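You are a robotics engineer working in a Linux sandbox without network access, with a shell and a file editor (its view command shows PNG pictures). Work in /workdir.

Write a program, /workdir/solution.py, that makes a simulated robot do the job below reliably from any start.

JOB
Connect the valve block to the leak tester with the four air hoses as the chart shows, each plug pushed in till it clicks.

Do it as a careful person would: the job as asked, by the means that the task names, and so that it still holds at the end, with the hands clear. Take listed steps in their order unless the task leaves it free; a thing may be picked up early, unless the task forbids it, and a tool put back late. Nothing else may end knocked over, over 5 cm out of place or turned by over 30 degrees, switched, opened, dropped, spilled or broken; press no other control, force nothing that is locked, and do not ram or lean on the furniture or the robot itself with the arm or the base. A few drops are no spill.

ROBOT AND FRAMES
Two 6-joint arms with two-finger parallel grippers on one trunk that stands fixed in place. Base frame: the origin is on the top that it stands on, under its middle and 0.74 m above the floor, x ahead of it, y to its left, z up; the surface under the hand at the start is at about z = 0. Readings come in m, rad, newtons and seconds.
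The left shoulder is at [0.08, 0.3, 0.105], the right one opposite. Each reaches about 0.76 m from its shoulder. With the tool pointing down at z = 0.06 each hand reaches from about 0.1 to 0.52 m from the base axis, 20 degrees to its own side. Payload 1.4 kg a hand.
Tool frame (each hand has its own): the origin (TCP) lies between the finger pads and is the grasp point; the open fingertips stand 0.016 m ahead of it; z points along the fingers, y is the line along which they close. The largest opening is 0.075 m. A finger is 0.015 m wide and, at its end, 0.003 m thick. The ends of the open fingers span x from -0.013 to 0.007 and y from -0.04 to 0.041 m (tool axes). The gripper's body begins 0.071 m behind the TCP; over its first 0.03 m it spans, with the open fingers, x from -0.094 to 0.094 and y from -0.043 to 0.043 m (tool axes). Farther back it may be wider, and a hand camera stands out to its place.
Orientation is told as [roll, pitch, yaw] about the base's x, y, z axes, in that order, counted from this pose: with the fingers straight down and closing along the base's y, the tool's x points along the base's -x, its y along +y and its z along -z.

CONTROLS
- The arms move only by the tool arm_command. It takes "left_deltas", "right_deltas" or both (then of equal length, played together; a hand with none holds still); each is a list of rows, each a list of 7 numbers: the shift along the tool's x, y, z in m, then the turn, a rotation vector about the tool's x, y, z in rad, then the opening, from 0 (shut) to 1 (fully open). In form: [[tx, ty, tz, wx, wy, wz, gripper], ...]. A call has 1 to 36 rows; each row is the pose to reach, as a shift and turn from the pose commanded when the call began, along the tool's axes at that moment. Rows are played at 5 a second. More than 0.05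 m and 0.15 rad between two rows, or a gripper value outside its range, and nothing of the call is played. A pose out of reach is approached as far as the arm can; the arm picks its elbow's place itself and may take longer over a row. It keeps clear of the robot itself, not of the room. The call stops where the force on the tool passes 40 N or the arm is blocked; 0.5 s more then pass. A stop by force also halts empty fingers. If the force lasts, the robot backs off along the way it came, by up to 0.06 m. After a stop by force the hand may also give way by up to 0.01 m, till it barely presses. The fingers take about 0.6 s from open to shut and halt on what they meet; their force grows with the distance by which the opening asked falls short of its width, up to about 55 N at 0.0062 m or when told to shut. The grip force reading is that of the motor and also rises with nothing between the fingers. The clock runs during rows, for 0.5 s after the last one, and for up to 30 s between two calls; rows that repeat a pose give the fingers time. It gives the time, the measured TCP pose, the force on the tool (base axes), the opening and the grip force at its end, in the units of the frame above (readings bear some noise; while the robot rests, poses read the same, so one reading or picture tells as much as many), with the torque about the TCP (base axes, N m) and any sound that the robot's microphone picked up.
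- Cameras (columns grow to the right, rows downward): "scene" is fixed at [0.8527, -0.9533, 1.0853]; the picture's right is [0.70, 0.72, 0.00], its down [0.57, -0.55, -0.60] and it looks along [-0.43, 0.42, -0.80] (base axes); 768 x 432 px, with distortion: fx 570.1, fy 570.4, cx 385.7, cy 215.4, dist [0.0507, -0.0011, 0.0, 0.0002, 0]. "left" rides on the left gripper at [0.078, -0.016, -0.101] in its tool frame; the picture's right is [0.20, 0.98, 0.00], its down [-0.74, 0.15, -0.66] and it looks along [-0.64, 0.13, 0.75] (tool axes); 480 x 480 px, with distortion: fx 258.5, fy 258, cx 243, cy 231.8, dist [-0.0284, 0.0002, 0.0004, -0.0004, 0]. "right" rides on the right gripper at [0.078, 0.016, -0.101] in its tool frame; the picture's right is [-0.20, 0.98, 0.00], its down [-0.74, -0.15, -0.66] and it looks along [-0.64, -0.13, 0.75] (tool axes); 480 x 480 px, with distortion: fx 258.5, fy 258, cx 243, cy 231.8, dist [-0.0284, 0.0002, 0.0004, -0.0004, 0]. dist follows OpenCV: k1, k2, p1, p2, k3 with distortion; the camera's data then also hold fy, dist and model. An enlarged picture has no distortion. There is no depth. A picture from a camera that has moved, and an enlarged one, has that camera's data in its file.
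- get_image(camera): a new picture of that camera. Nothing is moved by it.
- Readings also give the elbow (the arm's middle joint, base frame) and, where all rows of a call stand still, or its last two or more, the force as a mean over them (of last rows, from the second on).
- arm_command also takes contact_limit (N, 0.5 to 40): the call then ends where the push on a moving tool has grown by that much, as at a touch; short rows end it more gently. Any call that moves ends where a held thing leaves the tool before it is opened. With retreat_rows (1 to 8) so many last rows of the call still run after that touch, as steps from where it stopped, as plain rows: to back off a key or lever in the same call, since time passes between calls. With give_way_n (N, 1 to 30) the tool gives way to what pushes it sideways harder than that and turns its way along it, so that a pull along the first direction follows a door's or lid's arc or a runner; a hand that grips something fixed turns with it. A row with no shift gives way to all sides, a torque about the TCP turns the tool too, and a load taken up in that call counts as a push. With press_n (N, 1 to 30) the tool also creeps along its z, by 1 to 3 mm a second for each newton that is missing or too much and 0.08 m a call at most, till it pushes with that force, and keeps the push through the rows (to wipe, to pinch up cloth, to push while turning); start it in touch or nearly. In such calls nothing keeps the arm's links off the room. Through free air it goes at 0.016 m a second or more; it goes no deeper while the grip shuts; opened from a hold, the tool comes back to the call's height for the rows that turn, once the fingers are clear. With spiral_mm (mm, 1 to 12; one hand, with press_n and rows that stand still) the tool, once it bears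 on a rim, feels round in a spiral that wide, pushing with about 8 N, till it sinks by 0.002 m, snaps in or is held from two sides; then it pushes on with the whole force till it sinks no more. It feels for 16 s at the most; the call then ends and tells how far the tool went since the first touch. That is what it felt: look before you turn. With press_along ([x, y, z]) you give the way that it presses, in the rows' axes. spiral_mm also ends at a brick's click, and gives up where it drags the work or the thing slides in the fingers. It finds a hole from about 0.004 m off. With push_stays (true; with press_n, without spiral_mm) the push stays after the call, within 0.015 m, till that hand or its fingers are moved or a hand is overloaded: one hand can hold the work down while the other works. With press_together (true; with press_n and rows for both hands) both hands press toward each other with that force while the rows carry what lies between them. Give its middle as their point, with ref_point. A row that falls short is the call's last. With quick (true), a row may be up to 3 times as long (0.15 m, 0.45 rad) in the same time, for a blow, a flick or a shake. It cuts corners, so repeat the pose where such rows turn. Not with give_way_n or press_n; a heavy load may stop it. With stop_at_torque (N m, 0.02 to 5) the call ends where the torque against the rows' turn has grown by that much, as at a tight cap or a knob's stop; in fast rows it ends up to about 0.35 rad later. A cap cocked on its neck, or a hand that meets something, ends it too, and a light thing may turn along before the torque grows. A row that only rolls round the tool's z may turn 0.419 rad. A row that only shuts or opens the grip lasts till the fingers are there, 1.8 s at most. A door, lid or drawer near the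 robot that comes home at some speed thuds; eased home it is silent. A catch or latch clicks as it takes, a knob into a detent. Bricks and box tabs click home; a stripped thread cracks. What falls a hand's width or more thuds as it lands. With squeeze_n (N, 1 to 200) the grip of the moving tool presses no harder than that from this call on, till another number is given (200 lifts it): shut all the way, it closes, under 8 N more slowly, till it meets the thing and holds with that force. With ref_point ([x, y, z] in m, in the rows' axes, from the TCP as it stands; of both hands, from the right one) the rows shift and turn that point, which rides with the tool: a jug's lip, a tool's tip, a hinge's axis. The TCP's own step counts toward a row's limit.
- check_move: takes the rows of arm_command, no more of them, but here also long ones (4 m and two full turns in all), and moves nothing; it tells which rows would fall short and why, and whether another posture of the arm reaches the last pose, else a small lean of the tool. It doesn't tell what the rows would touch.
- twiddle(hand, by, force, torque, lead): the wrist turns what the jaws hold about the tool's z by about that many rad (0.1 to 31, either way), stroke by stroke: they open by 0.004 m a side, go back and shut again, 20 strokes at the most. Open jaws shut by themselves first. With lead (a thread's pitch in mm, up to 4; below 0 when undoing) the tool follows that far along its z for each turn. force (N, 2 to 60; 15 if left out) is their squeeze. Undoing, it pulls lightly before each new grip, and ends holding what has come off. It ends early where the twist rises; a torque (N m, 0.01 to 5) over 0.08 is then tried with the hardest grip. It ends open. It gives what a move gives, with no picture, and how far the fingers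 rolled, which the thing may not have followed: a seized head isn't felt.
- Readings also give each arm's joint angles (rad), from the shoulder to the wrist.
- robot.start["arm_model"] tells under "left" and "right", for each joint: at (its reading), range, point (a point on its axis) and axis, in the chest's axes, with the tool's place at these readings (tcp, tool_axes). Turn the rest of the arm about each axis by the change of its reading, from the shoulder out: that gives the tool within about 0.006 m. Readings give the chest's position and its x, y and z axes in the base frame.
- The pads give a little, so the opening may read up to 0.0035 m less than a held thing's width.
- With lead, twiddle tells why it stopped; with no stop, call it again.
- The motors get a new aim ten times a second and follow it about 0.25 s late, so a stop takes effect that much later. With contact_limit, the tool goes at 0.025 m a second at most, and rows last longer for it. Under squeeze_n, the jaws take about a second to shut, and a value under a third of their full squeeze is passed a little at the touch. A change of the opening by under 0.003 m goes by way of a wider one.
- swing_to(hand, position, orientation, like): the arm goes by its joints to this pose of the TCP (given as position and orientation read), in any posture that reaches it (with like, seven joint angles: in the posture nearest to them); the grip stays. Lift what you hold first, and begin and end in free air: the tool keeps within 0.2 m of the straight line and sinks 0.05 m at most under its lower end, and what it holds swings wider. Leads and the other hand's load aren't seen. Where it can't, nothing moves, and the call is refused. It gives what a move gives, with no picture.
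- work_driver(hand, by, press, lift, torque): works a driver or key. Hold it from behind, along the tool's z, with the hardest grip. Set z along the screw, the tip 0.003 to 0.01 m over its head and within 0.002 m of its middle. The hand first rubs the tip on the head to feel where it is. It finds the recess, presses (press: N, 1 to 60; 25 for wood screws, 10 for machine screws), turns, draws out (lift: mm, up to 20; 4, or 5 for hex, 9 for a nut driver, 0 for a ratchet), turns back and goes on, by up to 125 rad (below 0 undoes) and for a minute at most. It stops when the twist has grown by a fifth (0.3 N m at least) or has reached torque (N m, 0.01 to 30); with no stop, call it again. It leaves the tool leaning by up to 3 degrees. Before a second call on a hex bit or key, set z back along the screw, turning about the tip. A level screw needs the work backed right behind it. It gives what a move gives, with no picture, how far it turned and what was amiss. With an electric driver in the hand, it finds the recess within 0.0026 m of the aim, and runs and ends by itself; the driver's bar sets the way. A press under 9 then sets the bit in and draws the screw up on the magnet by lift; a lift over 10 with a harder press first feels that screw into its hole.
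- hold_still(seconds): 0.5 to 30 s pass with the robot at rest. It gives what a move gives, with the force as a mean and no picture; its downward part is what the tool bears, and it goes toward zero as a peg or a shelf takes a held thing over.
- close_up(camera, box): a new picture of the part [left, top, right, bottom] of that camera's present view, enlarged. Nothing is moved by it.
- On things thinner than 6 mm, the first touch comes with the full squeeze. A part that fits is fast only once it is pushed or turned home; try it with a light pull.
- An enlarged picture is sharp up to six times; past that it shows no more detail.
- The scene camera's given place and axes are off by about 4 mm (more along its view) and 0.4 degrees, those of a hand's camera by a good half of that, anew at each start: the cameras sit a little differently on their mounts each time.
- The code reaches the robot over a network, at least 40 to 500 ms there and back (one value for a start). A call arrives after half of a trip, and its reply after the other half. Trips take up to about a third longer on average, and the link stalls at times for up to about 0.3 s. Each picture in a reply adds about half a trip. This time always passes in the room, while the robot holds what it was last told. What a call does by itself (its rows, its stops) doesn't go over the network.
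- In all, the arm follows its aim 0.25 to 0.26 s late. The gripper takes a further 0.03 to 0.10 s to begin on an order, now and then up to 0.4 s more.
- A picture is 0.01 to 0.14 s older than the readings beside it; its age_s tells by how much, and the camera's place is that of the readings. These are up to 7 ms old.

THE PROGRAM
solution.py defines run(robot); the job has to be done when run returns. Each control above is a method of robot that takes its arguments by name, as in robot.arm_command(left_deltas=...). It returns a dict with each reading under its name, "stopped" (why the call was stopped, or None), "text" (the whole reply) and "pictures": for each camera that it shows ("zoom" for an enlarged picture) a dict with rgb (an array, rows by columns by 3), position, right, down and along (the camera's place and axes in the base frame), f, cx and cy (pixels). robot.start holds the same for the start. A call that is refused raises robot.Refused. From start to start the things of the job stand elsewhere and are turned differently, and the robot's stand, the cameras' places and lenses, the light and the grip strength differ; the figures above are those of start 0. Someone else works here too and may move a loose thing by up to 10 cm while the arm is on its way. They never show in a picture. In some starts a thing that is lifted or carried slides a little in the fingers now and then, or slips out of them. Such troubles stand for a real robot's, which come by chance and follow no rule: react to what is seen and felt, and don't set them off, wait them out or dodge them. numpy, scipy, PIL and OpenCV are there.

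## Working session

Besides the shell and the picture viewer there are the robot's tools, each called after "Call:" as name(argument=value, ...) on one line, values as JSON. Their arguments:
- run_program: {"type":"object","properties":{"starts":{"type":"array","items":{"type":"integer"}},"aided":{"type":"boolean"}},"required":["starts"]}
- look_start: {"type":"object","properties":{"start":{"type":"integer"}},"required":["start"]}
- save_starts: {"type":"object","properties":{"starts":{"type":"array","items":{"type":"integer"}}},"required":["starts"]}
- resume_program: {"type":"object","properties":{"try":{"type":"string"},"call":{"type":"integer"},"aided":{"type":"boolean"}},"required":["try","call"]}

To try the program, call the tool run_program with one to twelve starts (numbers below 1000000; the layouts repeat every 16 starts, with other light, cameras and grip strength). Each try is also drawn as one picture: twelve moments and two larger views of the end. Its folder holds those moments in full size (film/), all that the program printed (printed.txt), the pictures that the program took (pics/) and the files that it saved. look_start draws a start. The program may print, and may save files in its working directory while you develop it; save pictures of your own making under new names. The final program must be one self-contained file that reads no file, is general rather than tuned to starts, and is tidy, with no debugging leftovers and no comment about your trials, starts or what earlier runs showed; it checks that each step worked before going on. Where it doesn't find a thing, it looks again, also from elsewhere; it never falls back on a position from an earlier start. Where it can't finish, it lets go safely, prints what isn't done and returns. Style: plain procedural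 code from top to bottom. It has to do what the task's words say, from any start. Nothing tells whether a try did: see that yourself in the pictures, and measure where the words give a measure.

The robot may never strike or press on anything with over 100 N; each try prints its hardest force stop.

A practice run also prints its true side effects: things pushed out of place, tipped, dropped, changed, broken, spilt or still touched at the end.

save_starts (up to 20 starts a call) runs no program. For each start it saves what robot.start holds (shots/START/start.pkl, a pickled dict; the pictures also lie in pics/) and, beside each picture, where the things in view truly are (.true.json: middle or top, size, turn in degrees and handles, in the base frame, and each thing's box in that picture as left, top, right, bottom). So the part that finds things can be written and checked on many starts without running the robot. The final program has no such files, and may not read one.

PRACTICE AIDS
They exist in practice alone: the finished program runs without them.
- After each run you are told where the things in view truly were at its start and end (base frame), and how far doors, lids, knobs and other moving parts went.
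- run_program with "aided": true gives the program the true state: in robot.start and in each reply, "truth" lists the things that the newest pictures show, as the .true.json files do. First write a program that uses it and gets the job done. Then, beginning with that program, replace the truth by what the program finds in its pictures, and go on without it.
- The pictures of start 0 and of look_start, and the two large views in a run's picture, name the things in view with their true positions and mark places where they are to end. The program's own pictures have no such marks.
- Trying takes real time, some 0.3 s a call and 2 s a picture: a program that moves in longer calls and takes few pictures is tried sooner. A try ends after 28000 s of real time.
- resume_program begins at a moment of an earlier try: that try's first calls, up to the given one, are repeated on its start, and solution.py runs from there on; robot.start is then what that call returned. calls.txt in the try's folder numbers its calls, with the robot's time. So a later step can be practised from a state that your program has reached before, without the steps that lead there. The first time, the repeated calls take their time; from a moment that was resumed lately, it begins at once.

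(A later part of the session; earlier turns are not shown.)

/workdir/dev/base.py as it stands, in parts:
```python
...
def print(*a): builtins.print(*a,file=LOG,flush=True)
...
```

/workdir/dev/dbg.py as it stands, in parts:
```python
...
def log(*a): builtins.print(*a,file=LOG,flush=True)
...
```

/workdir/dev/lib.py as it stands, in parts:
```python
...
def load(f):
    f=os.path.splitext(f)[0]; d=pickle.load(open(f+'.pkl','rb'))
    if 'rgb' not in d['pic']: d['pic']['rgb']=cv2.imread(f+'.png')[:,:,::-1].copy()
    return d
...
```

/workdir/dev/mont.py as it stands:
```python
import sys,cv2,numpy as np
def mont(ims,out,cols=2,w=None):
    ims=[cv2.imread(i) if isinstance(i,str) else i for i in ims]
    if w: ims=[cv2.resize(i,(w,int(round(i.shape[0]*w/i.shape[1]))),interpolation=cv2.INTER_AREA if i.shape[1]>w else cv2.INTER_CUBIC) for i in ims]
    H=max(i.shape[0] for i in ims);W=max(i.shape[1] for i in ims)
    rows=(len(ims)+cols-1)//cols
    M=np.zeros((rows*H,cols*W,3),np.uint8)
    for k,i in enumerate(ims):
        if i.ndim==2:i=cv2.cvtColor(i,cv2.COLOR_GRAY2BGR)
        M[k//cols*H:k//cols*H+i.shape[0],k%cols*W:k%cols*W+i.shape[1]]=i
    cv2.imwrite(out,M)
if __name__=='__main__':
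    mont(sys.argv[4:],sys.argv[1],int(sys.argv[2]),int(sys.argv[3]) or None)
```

Call:
resume_program(try="020_start44", call=185, aided=true)

```text
start 44: the program ran to its end; ended at 333 s after 37 calls; force stops 0; side effects: none; picture: runs/022_start44/film.png
truly, at the start (base frame, m): blue air hose middle [0.408, -0.361, 0.004]; blue hose plug middle [0.448, -0.662, 0.008], turned -178.0 degrees; blue hose plug middle [0.356, -0.06, 0.008], turned -174.0 degrees; red air hose middle [0.485, -0.367, 0.005]; red hose plug middle [0.484, -0.676, 0.008], turned -176.0 degrees; red hose plug middle [0.509, -0.059, 0.008], turned 87.0 degrees; yellow air hose middle [0.418, -0.288, 0.005]; yellow hose plug middle [0.389, -0.593, 0.008], turned -34.0 degrees; yellow hose plug middle [0.405, 0.016, 0.008], turned -154.0 degrees; green air hose middle [0.487, -0.172, 0.004]; green hose plug middle [0.527, -0.474, 0.008], turned -175.0 degrees; green hose plug middle [0.441, 0.129, 0.008], turned -175.0 degrees; hose chart middle [0.08, -0.63, 0.133], turned 94.0 degrees
truly, at the end (base frame, m): blue air hose middle [0.409, -0.36, 0.004]; blue hose plug middle [0.448, -0.662, 0.008], turned 179.0 degrees; blue hose plug middle [0.355, -0.058, 0.008], turned -167.0 degrees; red air hose middle [0.375, -0.169, 0.007]; red hose plug middle [0.475, -0.462, 0.008], turned 168.0 degrees; red hose plug middle [0.308, 0.119, 0.008], turned 154.0 degrees; yellow air hose middle [0.418, -0.288, 0.005]; yellow hose plug middle [0.389, -0.594, 0.008], turned -23.0 degrees; yellow hose plug middle [0.405, 0.017, 0.008], turned -158.0 degrees; green air hose middle [0.471, -0.22, 0.044]; green hose plug middle [0.325, -0.345, 0.045], turned -87.0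 degrees; green hose plug middle [0.656, -0.266, 0.004], turned -83.0 degrees; hose chart middle [0.08, -0.63, 0.133], turned 94.0 degrees
```

```bash
cd /workdir/dev && R=../runs/022_start44; grep -v "nudge\|pic" $R/log.txt | cut -c1-150 | tail -42; python3 - <<'P'
import cv2,glob,numpy as np
fs=sorted(glob.glob('/workdir/runs/022_start44/*_s.png'))[1:]
ims=[cv2.resize((255*(cv2.imread(f)[120:432,230:700]/170.).clip(0,1)).astype(np.uint8),None,fx=1.2,fy=1.2) for f in fs]
while len(ims)%3: ims.append(0*ims[0])
cv2.imwrite('/workdir/view/a.png',np.vstack([np.hstack(ims[k:k+3]) for k in range(0,len(ims),3)]))
P
```

```text
    #1 t=290.6 (2s) hold_ r n=0 [229.5, -297.4, 200.2] F [-0.8, 0.0, 1.1] op 0.0272 
    #2 t=291.5 (1s) swing l n=0 [224.6, 303.9, 194.9] F [-0.9, 0.1, 0.2] op 0.027 
    #3 t=292.4 (1s) swing r n=0 [229.4, -297.0, 200.1] F [-0.9, -0.7, -0.2] op 0.0272 
survey scene r(315,109,55,0.87) r(474,-450,285,0.71) y(390,-585,268,0.87) y(410,8,105,0.69) b(449,-653,270,0.87) b(360,-65,92,0.74) r<g y<rg b<ryg
['green [618.8, -335.7] -37 deg 0.00 b0.26', 'green [602.0, -325.4] -31 deg 0.00 b0.28', 'green [585.1, -315.0] -32 deg 0.00 b0.30', 'green [568.8, -3
    #7 t=300.8 (6s) arm_c r n=9 [569.5, -327.4, 63.5] F [-6.0, 0.8, -2.3] op 0.0451 
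    travel True
  sight green [585.0, -364.0] 0 deg 0.00 b0.26 ('true', 'r', [475.0, -462.0, 8.0], 90)
    #9 t=302.8 (1s) arm_c r n=5 [583.0, -364.2, 39.9] F [0.5, 0.2, 2.5] op 0.0451 
  sight green [585.0, -356.0] 0 deg 0.00 b0.26 ('true', 'r', [475.0, -462.0, 8.0], 90)
    #11 t=304.1 (1s) arm_c r n=2 [581.5, -355.0, 34.9] F [4.5, -1.2, 0.2] op 0.0451 
  sight green [585.0, -356.0] 0 deg 0.00 b0.26 ('true', 'r', [475.0, -462.0, 8.0], 90)
    #13 t=306.1 (1s) arm_c r n=5 [583.6, -358.1, 20.4] F [1.4, -0.5, 2.3] op 0.0451 
    #14 t=307.0 (1s) arm_c r n=1 [582.4, -358.0, 15.8] F [1.1, -0.1, 0.9] op 0.0451 
    #15 t=307.8 (1s) arm_c r n=1 [583.3, -358.1, 12.7] F [-0.2, -0.1, 3.0] op 0.0451 
    #16 t=308.7 (1s) arm_c r n=1 [583.3, -358.0, 12.4] F [0.4, -0.1, 8.2] op 0.0451 
    #17 t=310.4 (4s) arm_c r n=1 [586.0, -356.6, 12.2] F [-0.1, 1.1, 7.2] op 0.0046 
  grip_on_bench True 0.0046 dz [3.5, -0.6, -4.8] F [-0.1, 1.1, 7.2]
 take True
    #18 t=312.3 (4s) arm_c r n=6 [580.5, -355.9, 74.3] F [-1.6, -0.5, -2.2] op 0.0046 
slack 0.7958468925910873
    #20 t=313.9 (2s) arm_c r n=3 [499.0, -344.9, 170.6] F [1.7, -0.1, 2.1] op 0.0045 
slack 0.8318664199516195
    #22 t=315.3 (3s) arm_c r n=2 [438.5, -344.0, 231.2] F [1.7, 1.1, 0.6] op 0.0045 
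slack 0.7437339032164227
    #24 t=318.0 (5s) arm_c r n=9 [437.8, -281.2, 223.5] F [-0.5, -0.2, -1.2] op 0.0046 
slack 0.42234857714227525
    #26 t=320.1 (3s) arm_c r n=6 [443.1, -223.2, 179.2] F [-0.8, 1.3, 0.4] op 0.0046 
slack 0.4208970123045579
    #28 t=321.6 (3s) arm_c r n=3 [436.1, -157.4, 96.2] F [-4.3, -1.3, -2.0] op 0.0045 
slack 0.4767160960721937
    #30 t=322.9 (2s) arm_c r n=2 [431.5, -137.2, 44.4] F [-0.3, -1.7, 2.6] op 0.0046 
    #32 t=324.2 (3s) arm_c r n=1 [441.6, -134.2, 47.1] F [-0.4, -0.9, 1.3] op 0.0195 
    #33 t=325.7 (3s) arm_c r n=4 [439.5, -134.0, 97.6] F [-1.5, -1.1, -2.0] op 0.0195 
    #34 t=329.8 (5s) arm_c r n=15 [233.7, -298.4, 199.3] F [0.7, 0.4, 1.7] op 0.0195 
    travel True
survey scene r(317,115,296,0.79) r(474,-450,285,0.71) y(390,-585,268,0.87) y(410,8,105,0.74) g(657,-272,6,0.94) b(449,-653,270,0.87) b(360,-65,92,0.74
final
```

View /workdir/view/a.png

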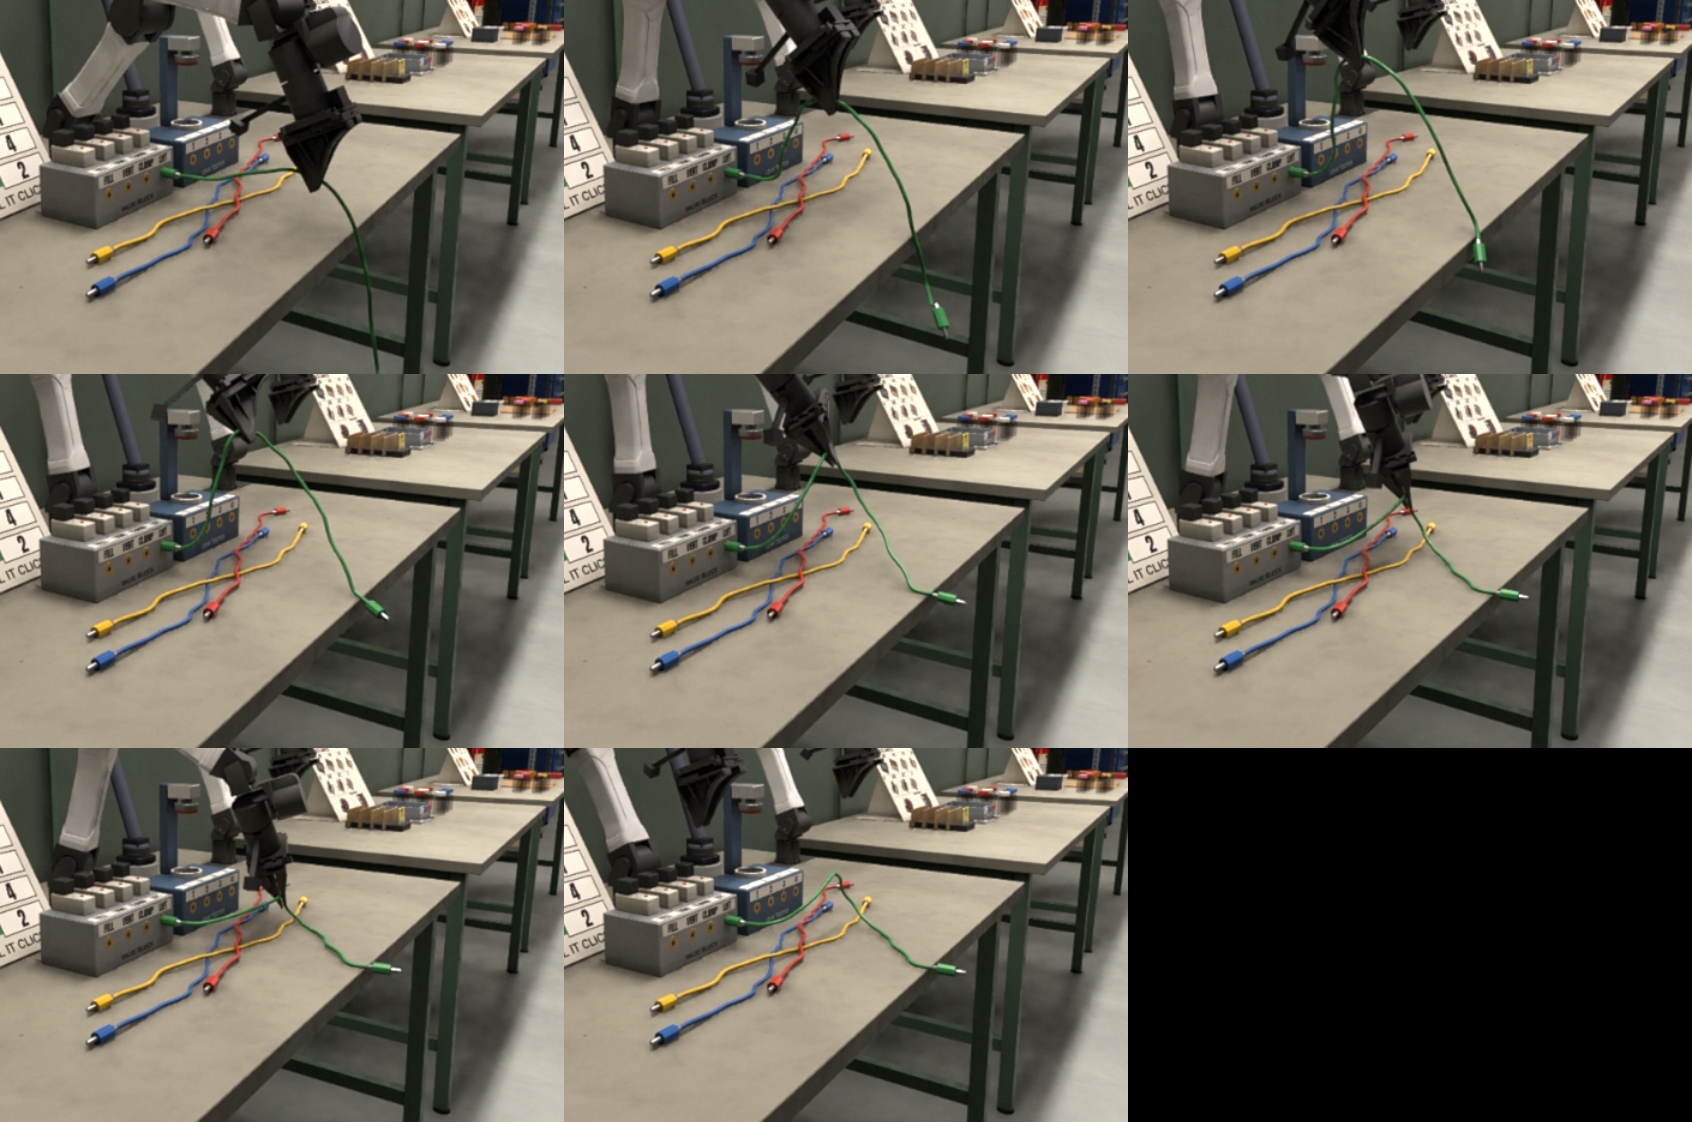

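```bash
cd /workdir/dev && grep -n "^check_ports" ../runs/020_start56/log.txt | tail -5; python3 - <<'P'
import re,pickle
pics=[]
for l in open('/workdir/runs/020_start56/log.txt'):
    m=re.match(r'\s+#(\d+) pic (\S+) ',l)
    if m: pics.append(m.group(2))
    if l.startswith('check_ports'): last=pics[-1]; print(l.strip(),last,end='; ')
d=pickle.load(open('/workdir/runs/020_start56/%s.pkl'%pics[-1],'rb'))
print([(t['name'][0],[round(1000*v) for v in t['centre']]) for t in d['truth'] if 'plug' in t['name']])
P
echo; ./st.sh $(ls ../runs | grep -E "^(019|020)") > /tmp/all.txt; grep -c "^ *-*[ 0-9]* [tv][1-4] " /tmp/all.txt; grep -E "==|g!|noplug|P!|L!|travel!" /tmp/all.txt | grep -v "^$" | cut -c1-130 | awk '/==/{h=$0; next} {print substr(h,4), $0}' | grep -v "020_start52\|020_start59\|020_start44"
```

```text
1131:check_ports 6
1169:check_ports 6
1208:check_ports 6
1353:check_ports 4
1388:check_ports 4
check_ports 0 011_r; check_ports 1 032_sz; check_ports 1 039_sz; check_ports 1 047_sz; check_ports 1 054_sz; check_ports 2 077_sz; check_ports 3 097_sz; check_ports 3 105_sz; check_ports 4 126_sz; check_ports 4 132_sz; check_ports 4 138_sz; check_ports 4 145_sz; check_ports 4 151_sz; check_ports 4 166_rz; check_ports 5 195_rz; check_ports 6 225_rz; check_ports 6 241_rz; check_ports 6 249_sz; check_ports 6 257_sz; check_ports 6 264_sz; check_ports 4 336_lz; check_ports 4 344_sz; [('b', [652, -424, -11]), ('b', [528, -248, 13]), ('r', [325, -438, 45]), ('r', [326, -254, 45]), ('y', [325, -392, 45]), ('y', [325, -116, 45]), ('g', [325, -347, 45]), ('g', [325, -208, 45])]

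308
019_start35 11 v1 b in r c2.58 (345,-490,272) b00 [257 3 20]>-12 g!0.0113 FAIL t=520 =348
019_start40  9 t3 b plug l c1.34 (589,-4,92) b00 [262 20 -20]>441,93,260,20,0 g!0.0 FAIL t=509 =292
019_start40 13 t3 b in l c2.50 (382,-50,143) b00 [168 3 -20]>-37 g!0.0002 FAIL t=713 =395
019_start41  7 t3 b in l c2.92 (479,-6,77) b00 [72 3 15]>-37 g!0.0073 {stopped in row 1 (left hand): the force } FAIL t=407 =259
019_start41  8 t3 b in l c2.33 (494,16,75) b00 [55 3 10]>-37 g noplug FAIL t=447 =274
019_start41 10 t3 b in r c1.08 (309,-8,114) b00 [134 3 -5]>17 g {heard: snap, stopped in row 2 (right han} P travel! OK t=568 =343
019_start41 11 v2 r in r c0.20 (498,-587,251) b00 [251 3 -10]>-12 travel! travel! FAIL t=587 =349
019_start43  4 t2 g in r c0.82 (250,22,124) b00 [139 3 0]>12 g noplug FAIL t=178 =124
019_start43  6 v2 r in r c0.28 (536,-436,272) b00 [272 3 -10]>-10 g nolabel nolabel nolabel nolabel nolabel nolabel nolabel P! nolabel nolabel
019_start44  9 t3 b in r c2.75 (509,-312,255) b00 [255 3 -20]>17 g noplug FAIL t=694 =389
019_start44 -15 v1 b in r c4.81 (309,-328,251) b00 [246 3 20]>-12 g!0.0063 FAIL t=1035 =568
020_start54  6 t4 y in r c1.20 (365,-107,92) b00 [102 3 -5]>20 g P travel! OK t=324 =258
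020_start56  4 v2 r in r c4.93 (335,-632,225) b00 [225 3 0]>-12 g!0.0 FAIL t=178 =117
020_start56 22 v4 g plug r c2.03 (330,-336,180) b00 [190 10 5]>309,-616,200,10,-0 g!0.0001 FAIL t=942 =718
020_start58  5 v3 y in r c1.80 (526,-579,286) b00 [262 3 -15]>-12 g g!0.0001 FAIL t=245 =170
020_start61  3 t1 r in r c3.75 (305,86,114) b00 [124 3 10]>10 g!0.0 FAIL t=169 =94
020_start61  4 t1 r plug l c3.05 (312,97,111) b00 [111 0 0]>274,-10,100,-14,0 g!0.0 FAIL t=198 =109
020_start63  1 v4 g in r c0.59 (505,-622,259) b00 [249 3 -15]>-7 g!0.0 FAIL t=65 =30
020_start63  5 t1 r in r c0.56 (519,-115,88) b00 [93 3 15]>14 g!0.0 FAIL t=214 =107
020_start63 --18 v4 g in r c6.51 (358,-383,171) b00 [156 3 -20]>-7 g noplug FAIL t=794 =533
```

```bash
cd /workdir/dev && R=../runs/020_start56; ls $R | grep -E "^(2[6-9].|3[0-3].)_.z?.png" | tr '\n' ' '; python3 mont.py ../view/a.png 3 600 $R/264_sz.png $(ls $R/27[0-9]_sz.png | tail -2) $R/344_sz.png $(ls $R/2[7-9]*_rz.png | head -2); ./step.sh 020_start63 1 2; ./step.sh 020_start63 5 2; ./step.sh 020_start58 5 2
```

```text
260_sz.png 261_r.png 262_r.png 263_s.png 264_sz.png 265_s.png 266_sz.png 267_sz.png 268_r.png 269_r.png 270_r.png 271_s.png 272_sz.png 273_s.png 274_sz.png 275_r.png 276_rz.png 277_s.png 278_sz.png 279_r.png 280_rz.png 281_s.png 282_sz.png 283_r.png 284_rz.png 285_s.png 286_sz.png 287_r.png 288_rz.png 289_s.png 290_sz.png 291_r.png 292_rz.png 293_s.png 294_sz.png 295_r.png 296_rz.png 297_s.png 298_sz.png 299_r.png 300_rz.png 301_s.png 302_sz.png 303_r.png 304_rz.png 305_s.png 306_sz.png 307_l.png 308_lz.png 309_s.png 310_sz.png 311_l.png 312_lz.png 313_s.png 314_sz.png 315_l.png 316_lz.png 317_s.png 318_sz.png 319_l.png 320_lz.png 321_s.png 322_sz.png 323_l.png 324_lz.png 325_s.png 326_sz.png 327_l.png 328_lz.png 329_s.png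 330_sz.png 331_l.png 332_lz.png 333_s.png 334_sz.png 335_l.png 336_lz.png 337_s.png 338_sz.png 339_sz.png plan_step (((valve,3,green),plug in),right,cost 0.59 op 0.034,green [505.3,-621.8] 259 deg 0.85 b0.00,R(h,p,r)=[249.0,3.0,-15.0],-> roll -7)
    #20 t=48.8 (7s) arm_c r n=11 [497.0,-608.0,70.6] F [-5.8,2.3,-1.4] op 0.035
    travel True
  010_r sight green [514.9,-633.5] 259 deg 0.92 b0.00 (true,g,[502.0,-638.0,8.0],89)
    #22 t=51.3 (1s) arm_c r n=4 [511.9,-627.2,41.5] F [-3.8,3.7,-0.4] op 0.035
      nudge miss [-1.1,1.3,-1.1] [-0.1,0.4,0.3] dq [-11,92,-40,-65,13,-38] trail [-10,30,-29,-14,13,-16] q [-0.56,0.91,0.86,1.13,1.58,-1.78]
  011_r sight green [512.5,-634.6] 259 deg 0.90 b0.00 (true,g,[502.0,-638.0,8.0],89)
    #24 t=54.3 (2s) arm_c r n=6 [510.1,-629.7,18.4] F [3.5,-2.0,0.6] op 0.035
      nudge miss [-0.5,-0.2,-2.3] [0.2,-0.1,0.3] dq [-8,-11,114,-107,-8,-6] trail [-7,-22,2,-4,-11,-7] q [-0.57,0.9,0.96,1.03,1.57,-1.79]
    #25 t=55.2 (1s) arm_c r n=1 [510.5,-630.0,18.4] F [3.3,-1.9,0.6] op 0.035
    #26 t=56.6 (1s) arm_c r n=1 [510.5,-630.3,18.4] F [2.4,-0.7,-0.4] op 0.0198
    #27 t=57.7 (1s) arm_c r n=1 [511.4,-631.9,20.9] F [4.0,-1.7,-0.3] op 0.0
  grip_on_bench False 0.0 dz [0.7,-2.4,0.3] F [4.0,-1.7,-0.3]
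 take False
    #28 t=59.1 (1s) arm_c r n=1 [511.4,-631.9,21.0] F [-0.7,2.0,-0.7] op 0.0242
 put_back None
    #29 t=60.6 (1s) arm_c r n=4 [513.3,-632.8,72.1] F [-4.8,3.0,-1.6] op 0.0242
      nudge miss [1.9,-0.8,1.2] [-0.2,-0.1,0.0] dq [1,27,-252,222,1,0] trail [-3,18,-4,8,-5,1] q [-0.57,0.92,0.73,1.22,1.58,-1.79]
    #30 t=64.6 (2s) arm_c r n=13 [240.7,-296.5,206.8] F [-0.2,-0.1,2.0] op 0.0242
    travel True
do_step False t=65 real=133 call=30
plan_step (((tester,0,red),plug in),right,cost 0.56 op 0.033,red [519.1,-114.9] 88 deg 0.80 b0.00,R(h,p,r)=[93.0,3.0,15.0],-> roll 14)
    #93 t=195.7 (4s) arm_c r n=12 [507.9,-125.2,71.1] F [-1.7,-1.2,-0.9] op 0.0332
    travel True
  030_r sight red [524.4,-113.5] 86 deg 0.95 b0.00 (true,r,[512.0,-126.0,8.0],93)
    #95 t=198.2 (2s) arm_c r n=4 [523.0,-117.9,38.4] F [1.3,-1.1,1.2] op 0.0332
      nudge miss [2.0,-0.3,-4.0] [-0.3,0.0,0.2] dq [8,56,49,-118,5,58] trail [6,20,16,-14,12,18] q [0.28,0.59,1.43,0.88,1.58,1.8]
  031_r sight red [522.5,-113.3] 86 deg 0.91 b0.00 (true,r,[512.0,-126.0,8.0],93)
    #97 t=200.2 (1s) arm_c r n=2 [518.6,-117.3,33.3] F [2.9,0.3,-0.7] op 0.0332
      nudge miss [-0.4,0.0,-9.1] [0.2,1.0,-0.5] dq [0,-5,25,-8,-10,12] trail [8,-27,11,-8,-13,9] q [0.28,0.59,1.45,0.87,1.57,1.82]
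  032_r sight red [522.7,-113.5] 86 deg 0.91 b0.00 (true,r,[512.0,-126.0,8.0],93)
    #99 t=202.7 (1s) arm_c r n=4 [521.0,-116.9,26.0] F [4.4,1.0,-0.7] op 0.0332
      nudge miss [1.7,0.7,5.6] [0.2,-0.4,0.3] dq [-2,-3,42,-62,1,-18] trail [7,-26,24,-24,15,-11] q [0.28,0.59,1.49,0.81,1.58,1.8]
    #100 t=203.6 (1s) arm_c r n=1 [521.0,-116.5,23.7] F [3.4,1.5,0.4] op 0.0332
    #101 t=204.5 (1s) arm_c r n=1 [521.0,-116.5,21.0] F [2.5,1.0,-0.4] op 0.0332
    #102 t=205.4 (1s) arm_c r n=1 [523.3,-115.7,20.9] F [2.4,-0.2,0.1] op 0.0332
    #103 t=206.3 (1s) arm_c r n=1 [522.8,-116.3,18.1] F [2.4,1.1,0.8] op 0.0202
    #104 t=207.4 (2s) arm_c r n=1 [526.3,-114.4,28.5] F [0.3,-0.3,1.4] op 0.0
  grip_on_bench False 0.0 dz [6.9,3.2,8.1] F [0.3,-0.3,1.4]
 take False
    #105 t=208.8 (1s) arm_c r n=1 [525.8,-114.7,30.1] F [-1.6,-0.7,-1.7] op 0.0242
 put_back None
    #106 t=210.2 (2s) arm_c r n=4 [528.7,-115.2,84.8] F [-0.3,-0.1,-2.2] op 0.0242
      nudge miss [2.9,-0.6,4.8] [0.2,-0.5,-0.0] dq [-3,-37,-160,187,-1,-3] trail [4,-28,-13,11,1,-3] q [0.28,0.53,1.36,0.94,1.58,1.8]
    #107 t=214.0 (3s) arm_c r n=13 [242.0,-296.1,203.0] F [1.4,0.3,1.2] op 0.0242
    travel True
do_step False t=214 real=468 call=107
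plan_step (((valve,2,yellow),plug in),right,cost 1.80 op 0.041,yellow [525.9,-579.1] 286 deg 0.95 b0.00,R(h,p,r)=[262.0,3.0,-15.0],-> roll -12)
    #150 t=218.4 (4s) arm_c r n=13 [515.2,-569.0,74.7] F [-4.7,2.3,-0.6] op 0.0412
    travel True
  064_r sight yellow [521.6,-584.9] 283 deg 0.96 b0.00 (true,y,[531.0,-585.0,8.0],85)
    #152 t=220.8 (2s) arm_c r n=4 [522.5,-578.0,47.7] F [1.2,-0.1,1.9] op 0.0412
      nudge miss [3.7,2.1,4.2] [0.3,-1.0,0.3] dq [-9,31,63,-118,5,41] trail [-7,26,14,-19,18,20] q [-0.46,0.79,1.07,0.98,1.56,-1.85]
  065_r sight yellow [520.3,-585.0] 281 deg 0.97 b0.00 (true,y,[531.0,-585.0,8.0],85)
    #154 t=222.9 (1s) arm_c r n=2 [518.1,-581.9,43.5] F [0.1,0.7,1.6] op 0.0412
      nudge miss [0.5,-1.8,-0.0] [-0.4,-0.3,-0.4] dq [-2,5,10,-9,30,40] trail [-8,25,12,-13,13,14] q [-0.46,0.79,1.07,0.98,1.59,-1.81]
  066_r sight yellow [519.8,-584.4] 281 deg 0.97 b0.00 (true,y,[531.0,-585.0,8.0],85)
    #156 t=225.9 (2s) arm_c r n=6 [518.5,-579.6,22.2] F [0.3,1.2,0.8] op 0.0412
      nudge miss [1.3,-0.1,0.7] [0.4,-0.5,0.1] dq [-3,6,73,-78,-15,-8] trail [-7,25,16,-19,-10,-12] q [-0.46,0.8,1.14,0.9,1.58,-1.81]
    #157 t=226.8 (1s) arm_c r n=1 [518.8,-579.8,19.0] F [0.7,0.1,0.8] op 0.0412
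    #158 t=227.7 (1s) arm_c r n=1 [518.6,-579.8,17.2] F [-0.2,1.8,5.2] op 0.0412
    #159 t=229.0 (4s) arm_c r n=1 [519.3,-579.5,14.1] F [-0.1,0.6,6.9] op 0.0203
    #160 t=230.6 (5s) arm_c r n=1 [520.3,-580.2,14.0] F [-0.3,0.9,3.6] op 0.0144
  grip_on_bench True 0.0144 dz [3.1,-0.6,-7.5] F [-0.3,0.9,3.6]
 take True
    find_held_plug [23.2,3.1,9.7] [-14.7,-9.2,-3.2] share 0.77
  067_rz gripped_plug tip [38.0,2.6,12.2] pitch 9.5 ahead 23.3
    #162 t=233.1 (7s) arm_c r n=1 [522.3,-579.2,16.2] F [-1.7,1.2,-0.8] op 0.0235
    #163 t=234.6 (5s) arm_c r n=4 [519.8,-586.6,28.6] F [-3.2,2.5,-1.0] op 0.0235
      nudge miss [2.0,0.8,1.1] [-0.0,-0.7,0.0] dq [-53,18,-101,109,-121,-49] trail [-8,31,-25,23,-14,-17] q [-0.51,0.82,1.06,0.97,1.45,-1.86]
    #164 t=235.9 (4s) arm_c r n=3 [519.7,-587.7,21.4] F [1.3,0.2,5.0] op 0.0235
      nudge miss [1.9,-0.2,1.8] [-0.1,-0.4,-0.0] dq [0,10,10,-16,5,-1] trail [-9,30,19,-18,14,-19] q [-0.51,0.83,1.07,0.95,1.46,-1.87]
    #165 t=236.7 (1s) arm_c r n=1 [520.0,-587.9,20.8] F [0.8,1.6,9.8] op 0.0235
    #166 t=237.6 (3s) arm_c r n=1 [522.1,-588.9,21.2] F [1.9,1.1,7.7] op 0.0204
    #167 t=238.7 (3s) arm_c r n=1 [521.6,-589.6,12.0] F [0.2,0.1,1.2] op 0.0001
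  grip_on_bench False 0.0001 dz [3.8,-2.2,-7.6] F [0.2,0.1,1.2]
    #168 t=240.1 (3s) arm_c r n=1 [526.6,-589.0,16.7] F [-1.0,-0.2,-1.2] op 0.0239
 put_back None
    #169 t=241.5 (1s) arm_c r n=4 [526.9,-589.2,72.0] F [0.6,0.3,-1.7] op 0.0239
      nudge miss [0.3,-0.3,5.3] [-0.5,-0.6,-0.0] dq [1,-22,-177,186,2,0] trail [-3,-25,-31,28,7,6] q [-0.51,0.81,0.91,1.09,1.45,-1.88]
    #170 t=245.0 (3s) arm_c r n=12 [223.9,-300.6,197.5] F [0.2,-1.5,2.2] op 0.0239
    travel True
do_step False t=245 real=600 call=170
```

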